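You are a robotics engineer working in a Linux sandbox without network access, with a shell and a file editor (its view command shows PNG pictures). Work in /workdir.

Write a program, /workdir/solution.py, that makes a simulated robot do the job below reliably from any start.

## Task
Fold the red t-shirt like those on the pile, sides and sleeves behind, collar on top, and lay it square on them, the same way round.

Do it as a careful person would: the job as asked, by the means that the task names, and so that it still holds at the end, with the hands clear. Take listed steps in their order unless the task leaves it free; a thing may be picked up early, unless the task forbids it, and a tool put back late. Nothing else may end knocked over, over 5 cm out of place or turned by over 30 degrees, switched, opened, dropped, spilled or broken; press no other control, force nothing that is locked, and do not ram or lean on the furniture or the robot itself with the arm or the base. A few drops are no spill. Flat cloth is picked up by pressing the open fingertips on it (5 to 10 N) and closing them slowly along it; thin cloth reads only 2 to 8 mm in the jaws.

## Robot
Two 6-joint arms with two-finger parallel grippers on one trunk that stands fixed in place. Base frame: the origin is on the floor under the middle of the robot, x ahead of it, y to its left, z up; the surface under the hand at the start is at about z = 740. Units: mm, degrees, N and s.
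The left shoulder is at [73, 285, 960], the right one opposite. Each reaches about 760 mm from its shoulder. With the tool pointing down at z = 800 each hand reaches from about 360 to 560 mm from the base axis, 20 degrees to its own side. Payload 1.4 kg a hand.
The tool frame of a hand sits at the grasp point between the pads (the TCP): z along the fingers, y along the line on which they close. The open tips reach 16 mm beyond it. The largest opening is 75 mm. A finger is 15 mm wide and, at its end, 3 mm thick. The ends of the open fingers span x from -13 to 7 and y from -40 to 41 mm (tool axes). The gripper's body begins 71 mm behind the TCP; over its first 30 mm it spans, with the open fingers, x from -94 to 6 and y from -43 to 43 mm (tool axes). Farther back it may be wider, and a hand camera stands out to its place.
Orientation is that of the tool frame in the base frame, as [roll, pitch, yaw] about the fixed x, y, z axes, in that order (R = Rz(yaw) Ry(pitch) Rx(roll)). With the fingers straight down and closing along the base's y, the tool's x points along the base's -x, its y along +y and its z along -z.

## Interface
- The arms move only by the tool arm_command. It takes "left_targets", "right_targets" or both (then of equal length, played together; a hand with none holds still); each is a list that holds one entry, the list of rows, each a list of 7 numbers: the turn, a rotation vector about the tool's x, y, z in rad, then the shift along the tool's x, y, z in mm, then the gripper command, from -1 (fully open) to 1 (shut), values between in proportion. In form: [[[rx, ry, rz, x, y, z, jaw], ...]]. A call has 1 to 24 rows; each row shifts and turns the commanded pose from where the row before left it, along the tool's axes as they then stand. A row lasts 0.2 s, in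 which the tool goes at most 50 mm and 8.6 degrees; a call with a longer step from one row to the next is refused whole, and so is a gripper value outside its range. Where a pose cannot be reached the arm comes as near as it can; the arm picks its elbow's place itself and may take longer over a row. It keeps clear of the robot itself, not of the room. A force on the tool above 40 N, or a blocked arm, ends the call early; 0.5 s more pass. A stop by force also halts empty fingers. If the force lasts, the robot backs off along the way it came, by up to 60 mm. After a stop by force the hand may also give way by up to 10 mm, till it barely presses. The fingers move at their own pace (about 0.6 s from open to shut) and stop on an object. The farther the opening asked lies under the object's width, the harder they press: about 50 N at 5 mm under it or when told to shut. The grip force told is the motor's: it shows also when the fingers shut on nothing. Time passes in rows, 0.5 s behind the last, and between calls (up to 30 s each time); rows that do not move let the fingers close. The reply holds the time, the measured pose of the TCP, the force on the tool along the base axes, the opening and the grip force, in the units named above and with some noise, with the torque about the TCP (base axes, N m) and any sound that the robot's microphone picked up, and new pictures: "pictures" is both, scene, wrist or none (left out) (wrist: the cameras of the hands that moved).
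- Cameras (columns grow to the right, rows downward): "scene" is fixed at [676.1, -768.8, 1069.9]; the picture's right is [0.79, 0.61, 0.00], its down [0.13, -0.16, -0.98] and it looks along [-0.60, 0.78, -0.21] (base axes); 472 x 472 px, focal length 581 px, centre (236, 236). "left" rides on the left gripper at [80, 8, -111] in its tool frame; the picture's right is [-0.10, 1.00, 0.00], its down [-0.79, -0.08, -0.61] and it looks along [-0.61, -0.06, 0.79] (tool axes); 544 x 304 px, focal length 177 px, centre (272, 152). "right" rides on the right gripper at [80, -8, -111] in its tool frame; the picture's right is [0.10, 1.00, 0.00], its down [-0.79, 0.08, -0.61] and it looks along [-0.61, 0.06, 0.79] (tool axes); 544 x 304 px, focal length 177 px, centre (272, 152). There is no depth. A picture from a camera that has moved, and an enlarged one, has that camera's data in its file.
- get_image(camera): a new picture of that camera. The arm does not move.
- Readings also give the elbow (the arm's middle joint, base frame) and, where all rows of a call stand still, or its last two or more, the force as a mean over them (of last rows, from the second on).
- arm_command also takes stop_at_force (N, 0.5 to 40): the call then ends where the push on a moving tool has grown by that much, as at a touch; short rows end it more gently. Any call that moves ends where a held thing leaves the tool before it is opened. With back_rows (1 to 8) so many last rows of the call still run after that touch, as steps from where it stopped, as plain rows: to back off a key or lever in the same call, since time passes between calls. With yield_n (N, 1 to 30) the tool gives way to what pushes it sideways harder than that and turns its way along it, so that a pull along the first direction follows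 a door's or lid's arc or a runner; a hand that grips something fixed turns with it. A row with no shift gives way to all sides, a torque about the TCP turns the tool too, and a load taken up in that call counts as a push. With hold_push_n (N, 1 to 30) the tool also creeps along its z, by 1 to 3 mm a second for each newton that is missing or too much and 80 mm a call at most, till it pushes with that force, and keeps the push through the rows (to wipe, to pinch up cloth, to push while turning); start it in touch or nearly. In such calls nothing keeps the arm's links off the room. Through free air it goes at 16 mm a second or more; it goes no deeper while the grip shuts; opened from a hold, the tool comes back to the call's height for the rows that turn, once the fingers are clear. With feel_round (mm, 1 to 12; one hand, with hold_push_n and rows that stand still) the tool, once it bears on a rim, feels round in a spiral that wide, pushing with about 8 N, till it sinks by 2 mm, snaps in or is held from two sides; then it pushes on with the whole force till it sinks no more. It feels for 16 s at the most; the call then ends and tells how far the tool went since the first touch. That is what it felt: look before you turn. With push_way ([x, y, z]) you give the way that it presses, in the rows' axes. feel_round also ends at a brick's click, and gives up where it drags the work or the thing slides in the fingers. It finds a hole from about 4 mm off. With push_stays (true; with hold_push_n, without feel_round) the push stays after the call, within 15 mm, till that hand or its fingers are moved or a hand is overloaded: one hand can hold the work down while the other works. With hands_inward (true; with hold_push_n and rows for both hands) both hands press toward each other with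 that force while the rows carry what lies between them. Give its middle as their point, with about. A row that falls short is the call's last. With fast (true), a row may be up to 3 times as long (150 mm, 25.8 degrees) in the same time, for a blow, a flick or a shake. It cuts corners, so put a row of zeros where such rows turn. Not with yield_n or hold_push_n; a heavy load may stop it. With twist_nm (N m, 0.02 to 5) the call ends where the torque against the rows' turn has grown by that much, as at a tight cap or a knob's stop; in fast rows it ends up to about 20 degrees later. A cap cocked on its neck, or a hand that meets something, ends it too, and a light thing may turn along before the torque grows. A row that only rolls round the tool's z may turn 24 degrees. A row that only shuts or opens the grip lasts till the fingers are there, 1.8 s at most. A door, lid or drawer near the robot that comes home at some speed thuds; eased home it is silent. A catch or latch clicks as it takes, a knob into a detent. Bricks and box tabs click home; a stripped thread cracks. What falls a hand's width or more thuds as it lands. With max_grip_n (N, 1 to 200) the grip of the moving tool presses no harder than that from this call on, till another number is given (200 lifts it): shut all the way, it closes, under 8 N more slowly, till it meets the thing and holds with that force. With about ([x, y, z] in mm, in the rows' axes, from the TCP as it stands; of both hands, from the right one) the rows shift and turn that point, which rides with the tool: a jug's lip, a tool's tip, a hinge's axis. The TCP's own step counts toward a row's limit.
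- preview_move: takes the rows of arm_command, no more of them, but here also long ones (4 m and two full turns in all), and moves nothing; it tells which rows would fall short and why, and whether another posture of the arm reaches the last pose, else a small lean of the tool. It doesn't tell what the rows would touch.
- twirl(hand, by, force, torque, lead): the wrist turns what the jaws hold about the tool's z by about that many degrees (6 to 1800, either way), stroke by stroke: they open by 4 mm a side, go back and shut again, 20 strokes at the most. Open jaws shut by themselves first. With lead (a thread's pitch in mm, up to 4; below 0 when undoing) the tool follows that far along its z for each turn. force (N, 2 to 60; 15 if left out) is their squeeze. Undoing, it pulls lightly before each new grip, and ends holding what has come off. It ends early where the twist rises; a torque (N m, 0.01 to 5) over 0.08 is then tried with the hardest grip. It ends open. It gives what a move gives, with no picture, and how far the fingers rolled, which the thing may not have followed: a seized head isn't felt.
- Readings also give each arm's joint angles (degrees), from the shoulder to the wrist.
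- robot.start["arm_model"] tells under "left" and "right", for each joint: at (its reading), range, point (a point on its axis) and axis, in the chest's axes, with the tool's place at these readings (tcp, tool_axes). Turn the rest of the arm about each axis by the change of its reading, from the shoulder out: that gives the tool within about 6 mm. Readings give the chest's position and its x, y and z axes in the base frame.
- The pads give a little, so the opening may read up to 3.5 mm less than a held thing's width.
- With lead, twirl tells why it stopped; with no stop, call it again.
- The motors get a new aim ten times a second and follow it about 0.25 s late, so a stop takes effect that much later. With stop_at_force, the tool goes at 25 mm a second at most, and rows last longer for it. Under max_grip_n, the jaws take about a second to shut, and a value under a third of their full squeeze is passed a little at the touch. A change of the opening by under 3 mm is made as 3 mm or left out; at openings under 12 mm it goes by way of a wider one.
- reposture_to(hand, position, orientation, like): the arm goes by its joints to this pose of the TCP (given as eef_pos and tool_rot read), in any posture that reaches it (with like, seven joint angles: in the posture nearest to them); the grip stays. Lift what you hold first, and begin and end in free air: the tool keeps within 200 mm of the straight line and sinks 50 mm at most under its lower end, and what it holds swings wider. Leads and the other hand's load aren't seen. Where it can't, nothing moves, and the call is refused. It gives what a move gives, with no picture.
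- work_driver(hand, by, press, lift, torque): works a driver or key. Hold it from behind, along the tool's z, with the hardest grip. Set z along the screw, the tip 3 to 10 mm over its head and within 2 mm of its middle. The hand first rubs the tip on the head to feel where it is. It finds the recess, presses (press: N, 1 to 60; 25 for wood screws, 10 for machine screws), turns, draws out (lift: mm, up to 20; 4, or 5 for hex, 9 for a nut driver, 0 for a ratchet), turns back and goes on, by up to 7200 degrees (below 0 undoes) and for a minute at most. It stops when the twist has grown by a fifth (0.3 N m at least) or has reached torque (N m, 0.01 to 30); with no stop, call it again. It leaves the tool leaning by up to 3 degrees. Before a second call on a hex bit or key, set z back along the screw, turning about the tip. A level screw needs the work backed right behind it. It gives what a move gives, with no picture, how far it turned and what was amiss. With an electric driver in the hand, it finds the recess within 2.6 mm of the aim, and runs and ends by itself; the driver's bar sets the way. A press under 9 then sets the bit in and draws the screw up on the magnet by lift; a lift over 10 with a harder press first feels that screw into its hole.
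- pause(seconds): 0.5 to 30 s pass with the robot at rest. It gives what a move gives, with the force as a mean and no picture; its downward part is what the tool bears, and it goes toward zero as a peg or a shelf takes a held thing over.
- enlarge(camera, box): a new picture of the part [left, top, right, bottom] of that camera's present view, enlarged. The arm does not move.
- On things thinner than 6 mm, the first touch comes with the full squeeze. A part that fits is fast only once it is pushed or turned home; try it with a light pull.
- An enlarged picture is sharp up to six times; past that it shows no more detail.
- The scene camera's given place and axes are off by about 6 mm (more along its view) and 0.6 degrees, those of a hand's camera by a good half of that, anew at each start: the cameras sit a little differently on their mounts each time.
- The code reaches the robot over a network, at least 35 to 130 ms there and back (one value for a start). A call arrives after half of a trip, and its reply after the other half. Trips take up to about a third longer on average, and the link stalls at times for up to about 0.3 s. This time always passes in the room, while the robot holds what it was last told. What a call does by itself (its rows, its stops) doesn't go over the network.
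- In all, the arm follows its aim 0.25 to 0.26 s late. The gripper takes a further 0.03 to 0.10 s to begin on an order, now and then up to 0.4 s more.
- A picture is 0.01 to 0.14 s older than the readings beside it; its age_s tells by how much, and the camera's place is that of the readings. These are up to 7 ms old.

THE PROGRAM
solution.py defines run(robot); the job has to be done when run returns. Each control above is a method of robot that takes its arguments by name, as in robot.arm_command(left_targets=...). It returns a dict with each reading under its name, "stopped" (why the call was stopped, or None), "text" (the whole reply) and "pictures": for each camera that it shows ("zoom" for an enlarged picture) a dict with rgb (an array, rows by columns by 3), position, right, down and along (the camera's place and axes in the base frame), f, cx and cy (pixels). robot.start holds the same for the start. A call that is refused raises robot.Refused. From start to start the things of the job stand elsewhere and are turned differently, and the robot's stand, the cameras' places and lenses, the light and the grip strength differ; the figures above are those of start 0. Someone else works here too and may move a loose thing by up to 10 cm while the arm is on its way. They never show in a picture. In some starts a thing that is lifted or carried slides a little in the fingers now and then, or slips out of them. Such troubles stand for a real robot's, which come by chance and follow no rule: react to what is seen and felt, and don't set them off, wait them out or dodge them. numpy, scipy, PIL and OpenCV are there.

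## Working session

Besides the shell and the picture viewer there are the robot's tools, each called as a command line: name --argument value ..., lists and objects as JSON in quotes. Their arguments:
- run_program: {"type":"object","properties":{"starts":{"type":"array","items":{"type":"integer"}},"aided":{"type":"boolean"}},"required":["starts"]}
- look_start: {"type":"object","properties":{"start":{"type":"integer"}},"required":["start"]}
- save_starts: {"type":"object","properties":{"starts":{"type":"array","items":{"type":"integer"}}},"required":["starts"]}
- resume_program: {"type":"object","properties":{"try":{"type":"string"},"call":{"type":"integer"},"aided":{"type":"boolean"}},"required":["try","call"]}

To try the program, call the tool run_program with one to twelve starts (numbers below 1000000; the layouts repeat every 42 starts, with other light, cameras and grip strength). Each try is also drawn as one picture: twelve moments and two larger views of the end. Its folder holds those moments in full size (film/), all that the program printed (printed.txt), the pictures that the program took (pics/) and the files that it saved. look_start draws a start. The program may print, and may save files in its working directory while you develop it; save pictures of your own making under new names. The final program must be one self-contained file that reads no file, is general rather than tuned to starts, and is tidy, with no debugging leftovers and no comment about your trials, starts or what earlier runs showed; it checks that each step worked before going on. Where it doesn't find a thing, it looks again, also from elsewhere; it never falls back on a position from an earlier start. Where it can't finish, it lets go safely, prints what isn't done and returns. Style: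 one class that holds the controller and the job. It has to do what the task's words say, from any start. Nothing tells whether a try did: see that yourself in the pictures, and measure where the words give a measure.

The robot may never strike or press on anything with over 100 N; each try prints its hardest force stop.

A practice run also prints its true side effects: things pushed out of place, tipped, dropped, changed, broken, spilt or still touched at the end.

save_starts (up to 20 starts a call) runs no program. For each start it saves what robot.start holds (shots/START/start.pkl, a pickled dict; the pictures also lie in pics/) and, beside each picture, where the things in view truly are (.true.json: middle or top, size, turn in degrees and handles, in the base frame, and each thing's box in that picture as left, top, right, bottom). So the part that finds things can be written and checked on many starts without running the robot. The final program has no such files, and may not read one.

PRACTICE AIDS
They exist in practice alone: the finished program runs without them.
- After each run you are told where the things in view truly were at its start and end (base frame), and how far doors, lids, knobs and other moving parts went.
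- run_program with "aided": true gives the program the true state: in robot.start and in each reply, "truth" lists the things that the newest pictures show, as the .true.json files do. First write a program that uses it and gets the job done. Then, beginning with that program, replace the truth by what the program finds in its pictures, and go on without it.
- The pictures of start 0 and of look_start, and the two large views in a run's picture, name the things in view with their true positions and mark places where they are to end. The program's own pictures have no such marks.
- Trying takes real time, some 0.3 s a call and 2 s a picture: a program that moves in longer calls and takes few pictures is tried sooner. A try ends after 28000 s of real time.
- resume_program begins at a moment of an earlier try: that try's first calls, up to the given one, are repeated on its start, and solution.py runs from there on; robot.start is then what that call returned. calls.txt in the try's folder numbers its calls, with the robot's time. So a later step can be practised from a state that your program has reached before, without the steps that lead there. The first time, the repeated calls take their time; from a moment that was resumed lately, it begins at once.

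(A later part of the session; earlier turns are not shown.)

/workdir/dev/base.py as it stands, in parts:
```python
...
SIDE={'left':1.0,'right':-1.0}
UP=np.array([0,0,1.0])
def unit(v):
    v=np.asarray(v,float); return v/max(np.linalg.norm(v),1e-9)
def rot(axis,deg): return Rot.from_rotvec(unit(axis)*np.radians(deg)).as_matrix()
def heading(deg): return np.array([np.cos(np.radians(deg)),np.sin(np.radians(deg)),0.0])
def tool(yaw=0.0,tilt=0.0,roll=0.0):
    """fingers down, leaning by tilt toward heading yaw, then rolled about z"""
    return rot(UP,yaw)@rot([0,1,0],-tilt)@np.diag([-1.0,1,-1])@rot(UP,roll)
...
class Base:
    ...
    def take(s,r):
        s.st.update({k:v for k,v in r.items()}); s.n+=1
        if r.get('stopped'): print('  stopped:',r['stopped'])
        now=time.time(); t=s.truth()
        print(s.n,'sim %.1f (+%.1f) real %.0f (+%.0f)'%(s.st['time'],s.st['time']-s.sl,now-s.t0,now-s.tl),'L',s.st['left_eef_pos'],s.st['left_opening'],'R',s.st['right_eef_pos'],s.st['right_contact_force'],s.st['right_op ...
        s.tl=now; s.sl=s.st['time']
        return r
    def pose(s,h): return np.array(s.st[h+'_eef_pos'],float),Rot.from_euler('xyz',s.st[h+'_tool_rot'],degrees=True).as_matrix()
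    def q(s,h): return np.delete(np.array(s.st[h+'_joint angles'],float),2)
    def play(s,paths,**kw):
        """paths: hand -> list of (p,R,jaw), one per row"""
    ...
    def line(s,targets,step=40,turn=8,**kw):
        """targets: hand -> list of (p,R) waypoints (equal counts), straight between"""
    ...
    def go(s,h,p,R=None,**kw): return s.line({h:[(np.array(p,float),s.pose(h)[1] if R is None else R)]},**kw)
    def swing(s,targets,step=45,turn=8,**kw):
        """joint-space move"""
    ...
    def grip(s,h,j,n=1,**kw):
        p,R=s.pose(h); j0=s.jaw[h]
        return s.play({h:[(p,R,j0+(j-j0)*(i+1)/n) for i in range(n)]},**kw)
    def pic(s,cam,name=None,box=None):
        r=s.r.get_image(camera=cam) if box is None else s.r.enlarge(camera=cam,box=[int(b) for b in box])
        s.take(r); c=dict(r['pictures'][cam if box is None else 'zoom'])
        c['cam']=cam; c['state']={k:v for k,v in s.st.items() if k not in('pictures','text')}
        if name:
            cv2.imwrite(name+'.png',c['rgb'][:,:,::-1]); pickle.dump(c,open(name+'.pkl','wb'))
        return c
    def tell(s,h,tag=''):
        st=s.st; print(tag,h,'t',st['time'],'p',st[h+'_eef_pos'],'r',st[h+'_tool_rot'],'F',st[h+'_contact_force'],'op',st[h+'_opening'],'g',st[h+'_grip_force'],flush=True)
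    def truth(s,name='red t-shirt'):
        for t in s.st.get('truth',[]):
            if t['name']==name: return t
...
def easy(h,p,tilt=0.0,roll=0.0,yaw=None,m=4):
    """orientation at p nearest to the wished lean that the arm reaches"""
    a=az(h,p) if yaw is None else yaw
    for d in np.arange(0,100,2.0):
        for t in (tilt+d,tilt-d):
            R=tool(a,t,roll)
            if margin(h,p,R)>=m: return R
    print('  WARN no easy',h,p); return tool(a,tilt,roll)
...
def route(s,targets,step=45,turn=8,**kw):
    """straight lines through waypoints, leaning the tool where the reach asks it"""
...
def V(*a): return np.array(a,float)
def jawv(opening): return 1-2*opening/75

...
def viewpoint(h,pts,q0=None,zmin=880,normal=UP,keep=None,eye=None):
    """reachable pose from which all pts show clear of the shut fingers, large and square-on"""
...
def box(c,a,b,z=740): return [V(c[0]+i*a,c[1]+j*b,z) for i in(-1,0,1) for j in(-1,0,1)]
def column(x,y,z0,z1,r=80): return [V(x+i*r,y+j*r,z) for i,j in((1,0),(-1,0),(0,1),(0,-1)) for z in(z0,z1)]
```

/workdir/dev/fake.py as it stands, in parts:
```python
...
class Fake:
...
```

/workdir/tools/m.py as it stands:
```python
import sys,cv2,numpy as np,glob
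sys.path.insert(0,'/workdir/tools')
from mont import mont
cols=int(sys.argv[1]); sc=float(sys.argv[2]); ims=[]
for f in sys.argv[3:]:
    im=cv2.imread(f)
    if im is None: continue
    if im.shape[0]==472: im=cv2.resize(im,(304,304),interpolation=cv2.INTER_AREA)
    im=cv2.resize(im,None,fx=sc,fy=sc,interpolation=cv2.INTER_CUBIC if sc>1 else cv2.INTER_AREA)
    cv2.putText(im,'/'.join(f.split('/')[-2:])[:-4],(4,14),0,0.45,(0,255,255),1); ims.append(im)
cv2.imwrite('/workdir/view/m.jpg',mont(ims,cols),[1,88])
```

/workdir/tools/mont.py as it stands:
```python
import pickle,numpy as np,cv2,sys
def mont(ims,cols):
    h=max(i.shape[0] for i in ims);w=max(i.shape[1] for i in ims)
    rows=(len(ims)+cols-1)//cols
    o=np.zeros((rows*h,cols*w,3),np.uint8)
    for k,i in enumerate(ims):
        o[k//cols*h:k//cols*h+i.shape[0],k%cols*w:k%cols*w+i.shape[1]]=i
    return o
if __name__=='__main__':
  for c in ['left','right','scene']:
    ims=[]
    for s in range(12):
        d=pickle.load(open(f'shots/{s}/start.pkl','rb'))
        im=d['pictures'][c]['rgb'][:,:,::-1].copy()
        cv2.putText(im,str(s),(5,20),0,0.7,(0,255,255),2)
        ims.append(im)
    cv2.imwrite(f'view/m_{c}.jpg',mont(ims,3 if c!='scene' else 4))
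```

View /workdir/view/m.jpg

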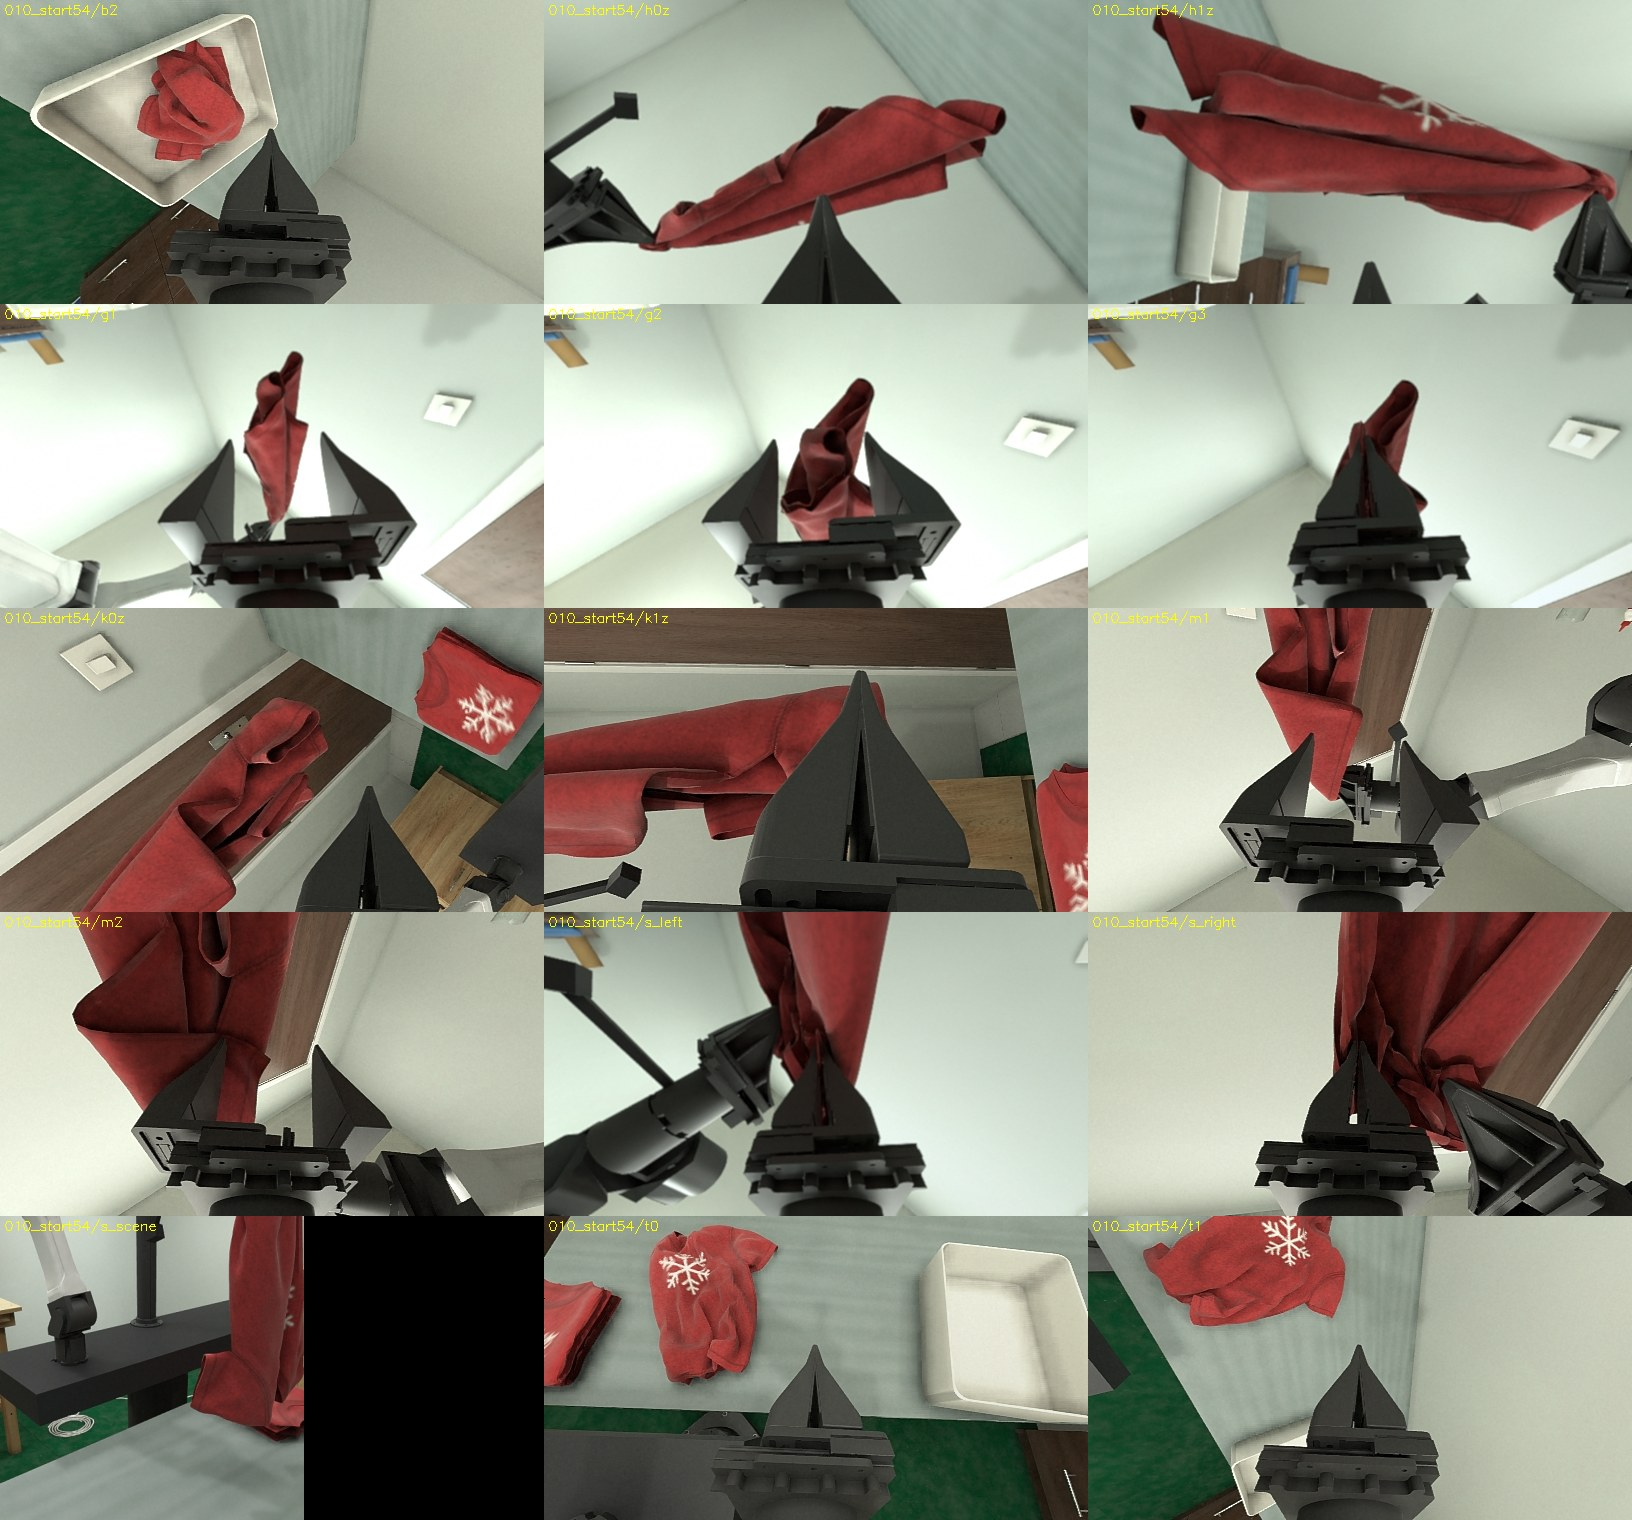

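```bash
cd /workdir
python3 - <<'E'
s=open('dev/base.py').read()
s=s.replace("""        s.tl=now; s.sl=s.st['time']
""","""        s.tl=now; s.sl=s.st['time']
        ex=[l for l in r.get('text','').split('\\n') if not l.startswith(('left_','right_','chest','time','right joints','left joints','taken')) and 'of its own' not in l]
        if ex: print('     ',ex,file=s.trace,flush=True)
""")
s+='''
def quiet(f):
    def run(robot):
        import contextlib,traceback
        with open('log.txt','w',buffering=1) as o, contextlib.redirect_stdout(o):
            try: f(robot)
            except Exception: traceback.print_exc(file=o)
    return run
'''
open('dev/base.py','w').write(s)
E
cat > solution.py <<'E'
import sys; sys.path.insert(0,'/workdir/dev')
from base import *
def close(b,hs,push=7):
    paths={}
    for h in hs:
        p,R=b.pose(h); j=b.jaw[h]
        paths[h]=[(p,R,x) for x in (j,j+(1-j)*.33,j+(1-j)*.66,1.0,1.0)]
    b.play(paths,hold_push_n=push)
    for h in hs:
        b.tell(h,'shut')
        if b.st[h+'_grip_force']<25: b.grip(h,1.0); b.tell(h,'shut again')
def pinch(b,h,p,R,opening=45,z0=764,hover=830):
    b.jaw[h]=jawv(opening)
    b.route({h:[(V(p[0],p[1],hover),R)]})
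    b.route({h:[(V(p[0],p[1],z0),R)]},step=30); b.tell(h,'above')
    close(b,[h])
def zoom(b,h,tag,pts):
    c=b.pic(h,tag); D=np.array(pts)-c['position']; z=D@c['along']
    u=272+177*(D@c['right'])/z; v=152+177*(D@c['down'])/z
    if os.getcwd().startswith('/tmp'): return
    b.pic(h,tag+'z',[max(0,u.min()-10),max(0,v.min()-10),min(544,u.max()+10),min(304,v.max()+10)])
def air(b,h,target,tag,lift=10):
    b.pic(h); c=np.array(b.truth()['own_corners'][target])+[0,0,lift]
    R=easy(h,c,90); b.jaw[h]=-1.0
    b.swing({h:(c-150*R[:,2]-[0,0,20],R)}); b.pic(h,tag+'1')
    c=np.array(b.truth()['own_corners'][target])+[0,0,lift]
    b.jaw[h]=jawv(55)
    b.route({h:[(c-40*R[:,2]-[0,0,20],R),(c+3*R[:,2],R)]}); b.pic(h,tag+'2'); print('corner',b.truth()['own_corners'][target]); b.tell(h,'at')
    b.grip(h,1.0); b.tell(h,'shut')
def top(b,tag,zoomed=True):
    b.jaw['right']=1.0
    b.swing({'right':viewpoint('right',box((400,-390),210,230),b.q('right'))}); zoom(b,'right',tag,box((400,-390),210,230)); print(tag,b.truth())
def job(robot):
    b=Base(robot); k=b.start_no%12
    b.pic('right','a0'); b.pic('left','a0l')
    B=b.truth('shirt basket'); yaw=(B['yaw']+90)%180-90
    P=[t for t in b.st['truth'] if t['name'].startswith('folded')]; P=max(P,key=lambda t:t['centre'][2])
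    park={'left':(V(300,330,980),tool(0,5)),'right':(V(300,-550,980),tool(-40,5))}
    b.jaw.update(left=1.0,right=1.0)
    c=np.array(B['centre'])
    b.swing({'left':(V(300,150,980),tool(-30,5)),'right':viewpoint('right',box(c,130,110,770),b.q('right'),zmin=920)}); zoom(b,'right','b',box(c,130,110,770))
    T=b.truth(); C=np.array(T['own_corners']); cen=np.array(T['centre'])
    p=C[2]+12*heading(yaw)-14*heading(yaw+90); R=tool(yaw,0)
    pinch(b,'right',p,R,z0=768,hover=900)
    b.route({'right':[(V(p[0],p[1],950),R),(V(400,-290,1200),tool(0,50)),(V(450,-200,1385),tool(15,90))]}); b.tell('right','up')
    if b.st['right_opening']<1: return
    b.swing({'left':viewpoint('left',column(470,-200,920,1300),b.q('left'),eye=V(300,200,1100),keep=(V(470,-200,0),170))}); zoom(b,'left','h',column(470,-200,920,1300))
    hem=k>=9
    air(b,'left',0 if hem else 3,'g')
    if b.st['left_opening']<1: return
    pl,Rl=b.pose('left')
    b.route({'right':[(V(400,-380,1250),tool(-10,80))],'left':[(V(450,-130,1150),tool(-48,90))]})
    b.grip('right',-1.0)
    g=np.array(B['centre'])+113*heading(yaw+90); g[2]=805
    R=tool(yaw,20); b.jaw['right']=jawv(44)
    b.route({'right':[(V(300,-450,1150),tool(-30,50)),(V(g[0]-30,g[1]-120,960),R)],'left':[(V(450,-60,1300),tool(-42,90)),(V(450,-30,1400),tool(-40,90))]})
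    b.route({'right':[(g+[0,0,60],R),(g,R)]}); b.grip('right',1.0); b.tell('right','basket')
    g2=V(370,-745,807); b.line({'right':[(g2,tool(-8,22))]}); b.tell('right','aside')
    b.jaw['right']=jawv(40); b.route({'right':[(g2,tool(-8,22)),(g2+[0,0,70],tool(-8,22))]},step=25); b.jaw['right']=1.0
    b.swing({'right':viewpoint('right',column(470,-40,930,1330,60),b.q('right'),eye=V(230,-330,1050),keep=(V(460,-40,0),170))}); zoom(b,'right','k',column(470,-40,930,1330,60)); print(b.truth())
    air(b,'right',1 if hem else 2,'m')
    if b.st['right_opening']<1: return
    yl=-225 if hem else -180; w=190 if hem else 350
    def both(x,z,t,dy=0):
        pl=V(x,yl+dy,z); pr=V(x,yl+dy-w,z)
        return {'left':(pl,easy('left',pl,t)),'right':(pr,easy('right',pr,t))}
    def two(ws,**kw): b.route({h:[a[h] for a in ws] for h in SIDE},**kw)
    two([both(430,1230,80,60)])
    p,R=b.pose('right'); b.go('right',p-[0,140,0],R,step=10,stop_at_force=4); b.tell('left','spread'); b.tell('right','spread')
    w=np.linalg.norm(b.pose('left')[0]-b.pose('right')[0])-8; print('w',w)
    b.pic('left','s_left'); b.pic('right','s_right'); b.pic('scene','s_scene'); print(b.truth())
    xe=235 if hem else 265
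    if k%3==0: ws=[both(560,1170,80),both(560,1020,70),both(420,870,45,-5),both(xe+40,790,20,-10),both(xe,778,20,-10)]
    elif k%3==1: ws=[both(560,1170,80),both(560,1020,70),both(420,870,45,-5),both(xe-50,810,20,-10),both(xe,778,20,-10)]
    else: ws=[both(560,1170,80),both(560,940,70),both(480,810,45,-5),both(xe,790,20,-10),both(xe,778,20,-10)]
    two(ws); b.tell('left','down'); b.tell('right','down')
    b.jaw.update(left=jawv(40),right=jawv(40))
    b.route({h:[(b.pose(h)[0]+[0,8*SIDE[h],0],b.pose(h)[1]),(b.pose(h)[0]+[0,20*SIDE[h],100],b.pose(h)[1])] for h in SIDE},step=15)
    b.swing({'left':(V(300,150,980),tool(-30,5))})
    top(b,'t0')
    T=b.truth()
    if hem or T['lies_open']<0.75: return
    C=np.array(T['own_corners']); N=np.array(T['neck']); hm=(C[0]+C[1])/2
    v=unit((C[0]-C[1])*[1,1,0]); u=np.cross(v,UP); O=(C[2]+C[3])/2; O[2]=0; hm[2]=0
    u=unit(hm-O); v=np.cross(UP,u); ua=np.degrees(np.arctan2(u[1],u[0])); HW=88
    def fold(g,sg,R0,R1,tag,op=40):
        g=V(g[0],g[1],756); d=sg*((g-O)@v)-HW; m=g-2*d*sg*v; print(tag,'d',d)
        pinch(b,'right',g,R0,opening=op,hover=810); b.pic('right',tag+'a')
        Rs=Slerp([0,1],Rot.from_matrix([R0,R1])); ws=[]
        for t in (.15,.35,.5,.65,.85,1.0):
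            ws.append((g+(m-g)*t+UP*(max(d,30)*0.8*np.sin(np.pi*t)**.8+16*t),Rs(t).as_matrix()))
        b.route({'right':ws},step=35); b.tell('right','placed'); b.pic('right',tag+'b')
        p,R=b.pose('right'); b.jaw['right']=jawv(35)
        b.route({'right':[(p-5*sg*v,R),(p-15*sg*v+[0,0,70],R)]},step=15)
    for sg,ih,isl in ((1,0,3),(-1,1,2)):
        def sleeve():
            g=C[isl]+u*30-sg*v*25; R=tool(ua+90*sg,0); lean=0 if k<3 else 25
            fold(g,sg,rot(u,sg*lean*0)@R,rot(u,-sg*lean)@R,f'f{isl}')
        def hemc():
            g=C[ih]-u*22-sg*v*(4 if k%2 else 16); R=easy('right',V(g[0],g[1],756),10,yaw=ua,m=6)
            fold(g,sg,R,rot(u,-sg*(0 if k<3 else 30))@R,f'f{ih}',op=36)
        if k<6: sleeve(); hemc()
        else: hemc(); sleeve()
        top(b,f't{1 if sg>0 else 2}')
    T=b.truth(); N=np.array(T['neck']); top_u=(N-O)@u
    gs={h:O+u*(top_u+30)+SIDE[h]*v*(HW-22)+UP*766 for h in SIDE}
    Rs={h:easy(h,gs[h]-[0,0,12],0,yaw=None if h=='left' else ua,m=5) for h in SIDE}
    b.jaw.update(left=jawv(45),right=jawv(45))
    b.route({h:[(gs[h]+[0,0,110],Rs[h])] for h in SIDE}); b.route({h:[(gs[h],Rs[h])] for h in SIDE},step=30)
    close(b,['left']); close(b,['right'])
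    Lh=(hm-O)@u-top_u-30; print('Lh',Lh)
    pc=np.array(P['centre']); pc[2]=0; pu=heading(P['yaw']+90); pv=np.cross(UP,pu); ww=HW-22
    def at(s,z,t=30):
        out={}
        for h in SIDE:
            p=pc+pu*s+SIDE[h]*ww*pv+UP*z; out[h]=(p,easy(h,p,t))
        return out
    up={h:(gs[h]+u*150+UP*(Lh+60),easy(h,gs[h]+u*150+UP*(Lh+60),60)) for h in SIDE}
    mid={h:(gs[h]+u*60+UP*170,easy(h,gs[h]+u*60+UP*170,30)) for h in SIDE}
    flap=Lh+30-229
    two([mid,up,at(-114+flap,782+Lh+50,60)]); b.pic('left','z_left'); b.pic('right','z_right'); b.pic('scene','z_scene'); print(b.truth())
    two([at(-114+flap,782+Lh,60),at(-114+flap/2-30,782+Lh-flap/2,50),at(-140,782+Lh-flap+10,40),at(-60,782+Lh-flap,40),at(30,782+110,30),at(84,782+35,20)],step=35)
    b.jaw.update(left=jawv(35),right=jawv(35))
    b.route({h:[(b.pose(h)[0]+[3,0,0],b.pose(h)[1]),(b.pose(h)[0]+[10,10*SIDE[h],90],b.pose(h)[1])] for h in SIDE},step=15)
    b.jaw.update(left=1.0,right=1.0)
    b.swing({'right':park['right'],'left':viewpoint('left',box(pc,160,150,790),b.q('left'),zmin=920)}); zoom(b,'left','end',box(pc,160,150,790)); print(b.truth())
run=quiet(job)
E
cat > /tmp/f.py <<'E'
import sys,os; sys.path[:0]=['/workdir/dev','/workdir']
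from fake import *
import solution
for n in [0,1,5,8,9]:
    os.makedirs(f'/tmp/fk/start{n}',exist_ok=True); os.chdir(f'/tmp/fk/start{n}')
    f=Fake(n)
    def hook(s):
        t=[t for t in s.st['truth'] if t['name']=='red t-shirt'][0]
        if s.st['right_eef_pos'][2]>1300: t['own_corners']=[[540,-160,940],[460,-190,1090],[470,-200,1340],[450,-200,950]]
        if s.st['left_eef_pos'][2]>1300: t['own_corners']=[[450,-50,1380],[460,-90,1130],[470,-50,940],[450,-50,1050]]
        if s.st['left_eef_pos'][2]<800: t['own_corners']=[[590,-260,742],[590,-530,742],[270,-600,742],[270,-190,742]]; t['neck']=[225,-395,742]; t['lies_open']=.9
    f.hook=hook; print('=====',n); solution.job(f); print(f.st['time'])
E
python3 /tmp/f.py 2>&1| grep -E "=====|WARN|FAKE|^[0-9]|Error"
```

```text
===== 0
  WARN margin right [ 31.4   5.8 178.1 -94.   90.    0. ]
FAKE margin right -5.969367399561435 [ 341.9 -128.1  930. ] [ 31.4   5.8 178.1 -94.   90.   -0. ]
  WARN route margin right -59.40206874295015
FAKE margin right -48.39662354468294 [ 300. -215.  810.] [ 28.3  13.7 131.2  35.1  90.  -61.7]
  WARN route margin right -61.58526020387092
FAKE margin right -58.35475337961424 [ 255. -461.  876.] [-34.    8.4 119.9  51.7  90.  -34. ]
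139.79999999999998
===== 1
  WARN margin right [ 31.4   5.8 178.1 -94.   90.    0. ]
FAKE margin right -5.969367399561435 [ 341.9 -128.1  930. ] [ 31.4   5.8 178.1 -94.   90.   -0. ]
  WARN route margin right -59.40206874295015
FAKE margin right -48.39662354468294 [ 300. -215.  810.] [ 28.3  13.7 131.2  35.1  90.  -61.7]
  WARN route margin right -61.37554851077911
FAKE margin right -58.58475096726167 [ 255. -461.  876.] [-34.    8.4 119.9  51.7  90.  -34. ]
141.39999999999998
===== 5
  WARN margin right [ 31.4   5.8 178.1 -94.   90.    0. ]
FAKE margin right -5.969367399561435 [ 341.9 -128.1  930. ] [ 31.4   5.8 178.1 -94.   90.   -0. ]
  WARN route margin right -59.40206874295015
FAKE margin right -48.39662354468294 [ 300. -215.  810.] [ 28.3  13.7 131.2  35.1  90.  -61.7]
  WARN route margin right -61.24058897822741
FAKE margin right -60.91426408038885 [ 255. -461.  876.] [-34.    8.4 119.9  51.7  90.  -34. ]
141.0
===== 8
  WARN margin right [ 31.4   5.8 178.1 -94.   90.    0. ]
FAKE margin right -5.969367399561435 [ 341.9 -128.1  930. ] [ 31.4   5.8 178.1 -94.   90.   -0. ]
  WARN route margin right -59.98837758256164
FAKE margin right -54.48466849221904 [ 568. -276.  810.] [ 2.6 64.6 43.4 62.  90.5  2.6]
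  WARN route margin right -60.73899300376647
FAKE margin right -56.00272386919042 [ 568. -514.  810.] [-23.2  70.6  32.   60.8  83.  -22.2]
  WARN route margin right -61.273520040673105
FAKE margin right -54.739867700960616 [ 255. -461.  876.] [-34.    8.4 119.9  51.7  90.  -34. ]
147.00000000000003
===== 9
64.4
```

```bash
cd /workdir; ls; cat solution.py
```

```text
dev
pics
runs
shots
solution.py
start0
tools
view
import sys; sys.path.insert(0,'/workdir/dev')
from base import *
def close(b,hs,push=7):
    paths={}
    for h in hs:
        p,R=b.pose(h); j=b.jaw[h]
        paths[h]=[(p,R,x) for x in (j,j+(1-j)*.33,j+(1-j)*.66,1.0,1.0)]
    b.play(paths,hold_push_n=push)
    for h in hs:
        b.tell(h,'shut')
        if b.st[h+'_grip_force']<25: b.grip(h,1.0); b.tell(h,'shut again')
def pinch(b,h,p,R,opening=45,z0=764,hover=830):
    b.jaw[h]=jawv(opening)
    b.route({h:[(V(p[0],p[1],hover),R)]})
    b.route({h:[(V(p[0],p[1],z0),R)]},step=30); b.tell(h,'above')
    close(b,[h])
def zoom(b,h,tag,pts):
    c=b.pic(h,tag); D=np.array(pts)-c['position']; z=D@c['along']
    u=272+177*(D@c['right'])/z; v=152+177*(D@c['down'])/z
    if os.getcwd().startswith('/tmp'): return
    b.pic(h,tag+'z',[max(0,u.min()-10),max(0,v.min()-10),min(544,u.max()+10),min(304,v.max()+10)])
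def air(b,h,target,tag,lift=10):
    b.pic(h); c=np.array(b.truth()['own_corners'][target])+[0,0,lift]
    R=easy(h,c,90); b.jaw[h]=-1.0
    b.swing({h:(c-150*R[:,2]-[0,0,20],R)}); b.pic(h,tag+'1')
    c=np.array(b.truth()['own_corners'][target])+[0,0,lift]
    b.jaw[h]=jawv(55)
    b.route({h:[(c-40*R[:,2]-[0,0,20],R),(c+3*R[:,2],R)]}); b.pic(h,tag+'2'); print('corner',b.truth()['own_corners'][target]); b.tell(h,'at')
    b.grip(h,1.0); b.tell(h,'shut')
def top(b,tag,zoomed=True):
    b.jaw['right']=1.0
    b.swing({'right':viewpoint('right',box((400,-390),210,230),b.q('right'))}); zoom(b,'right',tag,box((400,-390),210,230)); print(tag,b.truth())
def job(robot):
    b=Base(robot); k=b.start_no%12
    b.pic('right','a0'); b.pic('left','a0l')
    B=b.truth('shirt basket'); yaw=(B['yaw']+90)%180-90
    P=[t for t in b.st['truth'] if t['name'].startswith('folded')]; P=max(P,key=lambda t:t['centre'][2])
    park={'left':(V(300,330,980),tool(0,5)),'right':(V(300,-550,980),tool(-40,5))}
    b.jaw.update(left=1.0,right=1.0)
    c=np.array(B['centre'])
    b.swing({'left':(V(300,150,980),tool(-30,5)),'right':viewpoint('right',box(c,130,110,770),b.q('right'),zmin=920)}); zoom(b,'right','b',box(c,130,110,770))
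    T=b.truth(); C=np.array(T['own_corners']); cen=np.array(T['centre'])
    p=C[2]+12*heading(yaw)-14*heading(yaw+90); R=tool(yaw,0)
    pinch(b,'right',p,R,z0=768,hover=900)
    b.route({'right':[(V(p[0],p[1],950),R),(V(400,-290,1200),tool(0,50)),(V(450,-200,1385),tool(15,90))]}); b.tell('right','up')
    if b.st['right_opening']<1: return
    b.swing({'left':viewpoint('left',column(470,-200,920,1300),b.q('left'),eye=V(300,200,1100),keep=(V(470,-200,0),170))}); zoom(b,'left','h',column(470,-200,920,1300))
    hem=k>=9
    air(b,'left',0 if hem else 3,'g')
    if b.st['left_opening']<1: return
    pl,Rl=b.pose('left')
    b.route({'right':[(V(400,-380,1250),tool(-10,80))],'left':[(V(450,-130,1150),tool(-48,90))]})
    b.grip('right',-1.0)
    g=np.array(B['centre'])+113*heading(yaw+90); g[2]=805
    R=tool(yaw,20); b.jaw['right']=jawv(44)
    b.route({'right':[(V(300,-450,1150),tool(-30,50)),(V(g[0]-30,g[1]-120,960),R)],'left':[(V(450,-60,1300),tool(-42,90)),(V(450,-30,1400),tool(-40,90))]})
    b.route({'right':[(g+[0,0,60],R),(g,R)]}); b.grip('right',1.0); b.tell('right','basket')
    g2=V(370,-745,807); b.line({'right':[(g2,tool(-8,22))]}); b.tell('right','aside')
    b.jaw['right']=jawv(40); b.route({'right':[(g2,tool(-8,22)),(g2+[0,0,70],tool(-8,22))]},step=25); b.jaw['right']=1.0
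    b.swing({'right':viewpoint('right',column(470,-40,930,1330,60),b.q('right'),eye=V(230,-330,1050),keep=(V(460,-40,0),170))}); zoom(b,'right','k',column(470,-40,930,1330,60)); print(b.truth())
    air(b,'right',1 if hem else 2,'m')
    if b.st['right_opening']<1: return
    yl=-225 if hem else -180; w=190 if hem else 350
    def both(x,z,t,dy=0):
        pl=V(x,yl+dy,z); pr=V(x,yl+dy-w,z)
        return {'left':(pl,easy('left',pl,t)),'right':(pr,easy('right',pr,t))}
    def two(ws,**kw): b.route({h:[a[h] for a in ws] for h in SIDE},**kw)
    two([both(430,1230,80,60)])
    p,R=b.pose('right'); b.go('right',p-[0,140,0],R,step=10,stop_at_force=4); b.tell('left','spread'); b.tell('right','spread')
    w=np.linalg.norm(b.pose('left')[0]-b.pose('right')[0])-8; print('w',w)
    b.pic('left','s_left'); b.pic('right','s_right'); b.pic('scene','s_scene'); print(b.truth())
    xe=235 if hem else 265
    if k%3==0: ws=[both(560,1170,80),both(560,1020,70),both(420,870,45,-5),both(xe+40,790,20,-10),both(xe,778,20,-10)]
    elif k%3==1: ws=[both(560,1170,80),both(560,1020,70),both(420,870,45,-5),both(xe-50,810,20,-10),both(xe,778,20,-10)]
    else: ws=[both(560,1170,80),both(560,940,70),both(480,810,45,-5),both(xe,790,20,-10),both(xe,778,20,-10)]
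    two(ws); b.tell('left','down'); b.tell('right','down')
    b.jaw.update(left=jawv(40),right=jawv(40))
    b.route({h:[(b.pose(h)[0]+[0,8*SIDE[h],0],b.pose(h)[1]),(b.pose(h)[0]+[0,20*SIDE[h],100],b.pose(h)[1])] for h in SIDE},step=15)
    b.swing({'left':(V(300,150,980),tool(-30,5))})
    top(b,'t0')
    T=b.truth()
    if hem or T['lies_open']<0.75: return
    C=np.array(T['own_corners']); N=np.array(T['neck']); hm=(C[0]+C[1])/2
    v=unit((C[0]-C[1])*[1,1,0]); u=np.cross(v,UP); O=(C[2]+C[3])/2; O[2]=0; hm[2]=0
    u=unit(hm-O); v=np.cross(UP,u); ua=np.degrees(np.arctan2(u[1],u[0])); HW=88
    def fold(g,sg,R0,R1,tag,op=40):
        g=V(g[0],g[1],756); d=sg*((g-O)@v)-HW; m=g-2*d*sg*v; print(tag,'d',d)
        pinch(b,'right',g,R0,opening=op,hover=810); b.pic('right',tag+'a')
        Rs=Slerp([0,1],Rot.from_matrix([R0,R1])); ws=[]
        for t in (.15,.35,.5,.65,.85,1.0):
            ws.append((g+(m-g)*t+UP*(max(d,30)*0.8*np.sin(np.pi*t)**.8+16*t),Rs(t).as_matrix()))
        b.route({'right':ws},step=35); b.tell('right','placed'); b.pic('right',tag+'b')
        p,R=b.pose('right'); b.jaw['right']=jawv(35)
        b.route({'right':[(p-5*sg*v,R),(p-15*sg*v+[0,0,70],R)]},step=15)
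    for sg,ih,isl in ((1,0,3),(-1,1,2)):
        def sleeve():
            g=C[isl]+u*30-sg*v*25; R=tool(ua+90*sg,0); lean=0 if k<3 else 25
            fold(g,sg,rot(u,sg*lean*0)@R,rot(u,-sg*lean)@R,f'f{isl}')
        def hemc():
            g=C[ih]-u*22-sg*v*(4 if k%2 else 16); R=easy('right',V(g[0],g[1],756),10,yaw=ua,m=6)
            fold(g,sg,R,rot(u,-sg*(0 if k<3 else 30))@R,f'f{ih}',op=36)
        if k<6: sleeve(); hemc()
        else: hemc(); sleeve()
        top(b,f't{1 if sg>0 else 2}')
    T=b.truth(); N=np.array(T['neck']); top_u=(N-O)@u
    gs={h:O+u*(top_u+30)+SIDE[h]*v*(HW-22)+UP*766 for h in SIDE}
    Rs={h:easy(h,gs[h]-[0,0,12],0,yaw=None if h=='left' else ua,m=5) for h in SIDE}
    b.jaw.update(left=jawv(45),right=jawv(45))
    b.route({h:[(gs[h]+[0,0,110],Rs[h])] for h in SIDE}); b.route({h:[(gs[h],Rs[h])] for h in SIDE},step=30)
    close(b,['left']); close(b,['right'])
    Lh=(hm-O)@u-top_u-30; print('Lh',Lh)
    pc=np.array(P['centre']); pc[2]=0; pu=heading(P['yaw']+90); pv=np.cross(UP,pu); ww=HW-22
    def at(s,z,t=30):
        out={}
        for h in SIDE:
            p=pc+pu*s+SIDE[h]*ww*pv+UP*z; out[h]=(p,easy(h,p,t))
        return out
    up={h:(gs[h]+u*150+UP*(Lh+60),easy(h,gs[h]+u*150+UP*(Lh+60),60)) for h in SIDE}
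    mid={h:(gs[h]+u*60+UP*170,easy(h,gs[h]+u*60+UP*170,30)) for h in SIDE}
    flap=Lh+30-229
    two([mid,up,at(-114+flap,782+Lh+50,60)]); b.pic('left','z_left'); b.pic('right','z_right'); b.pic('scene','z_scene'); print(b.truth())
    two([at(-114+flap,782+Lh,60),at(-114+flap/2-30,782+Lh-flap/2,50),at(-140,782+Lh-flap+10,40),at(-60,782+Lh-flap,40),at(30,782+110,30),at(84,782+35,20)],step=35)
    b.jaw.update(left=jawv(35),right=jawv(35))
    b.route({h:[(b.pose(h)[0]+[3,0,0],b.pose(h)[1]),(b.pose(h)[0]+[10,10*SIDE[h],90],b.pose(h)[1])] for h in SIDE},step=15)
    b.jaw.update(left=1.0,right=1.0)
    b.swing({'right':park['right'],'left':viewpoint('left',box(pc,160,150,790),b.q('left'),zmin=920)}); zoom(b,'left','end',box(pc,160,150,790)); print(b.truth())
run=quiet(job)
```

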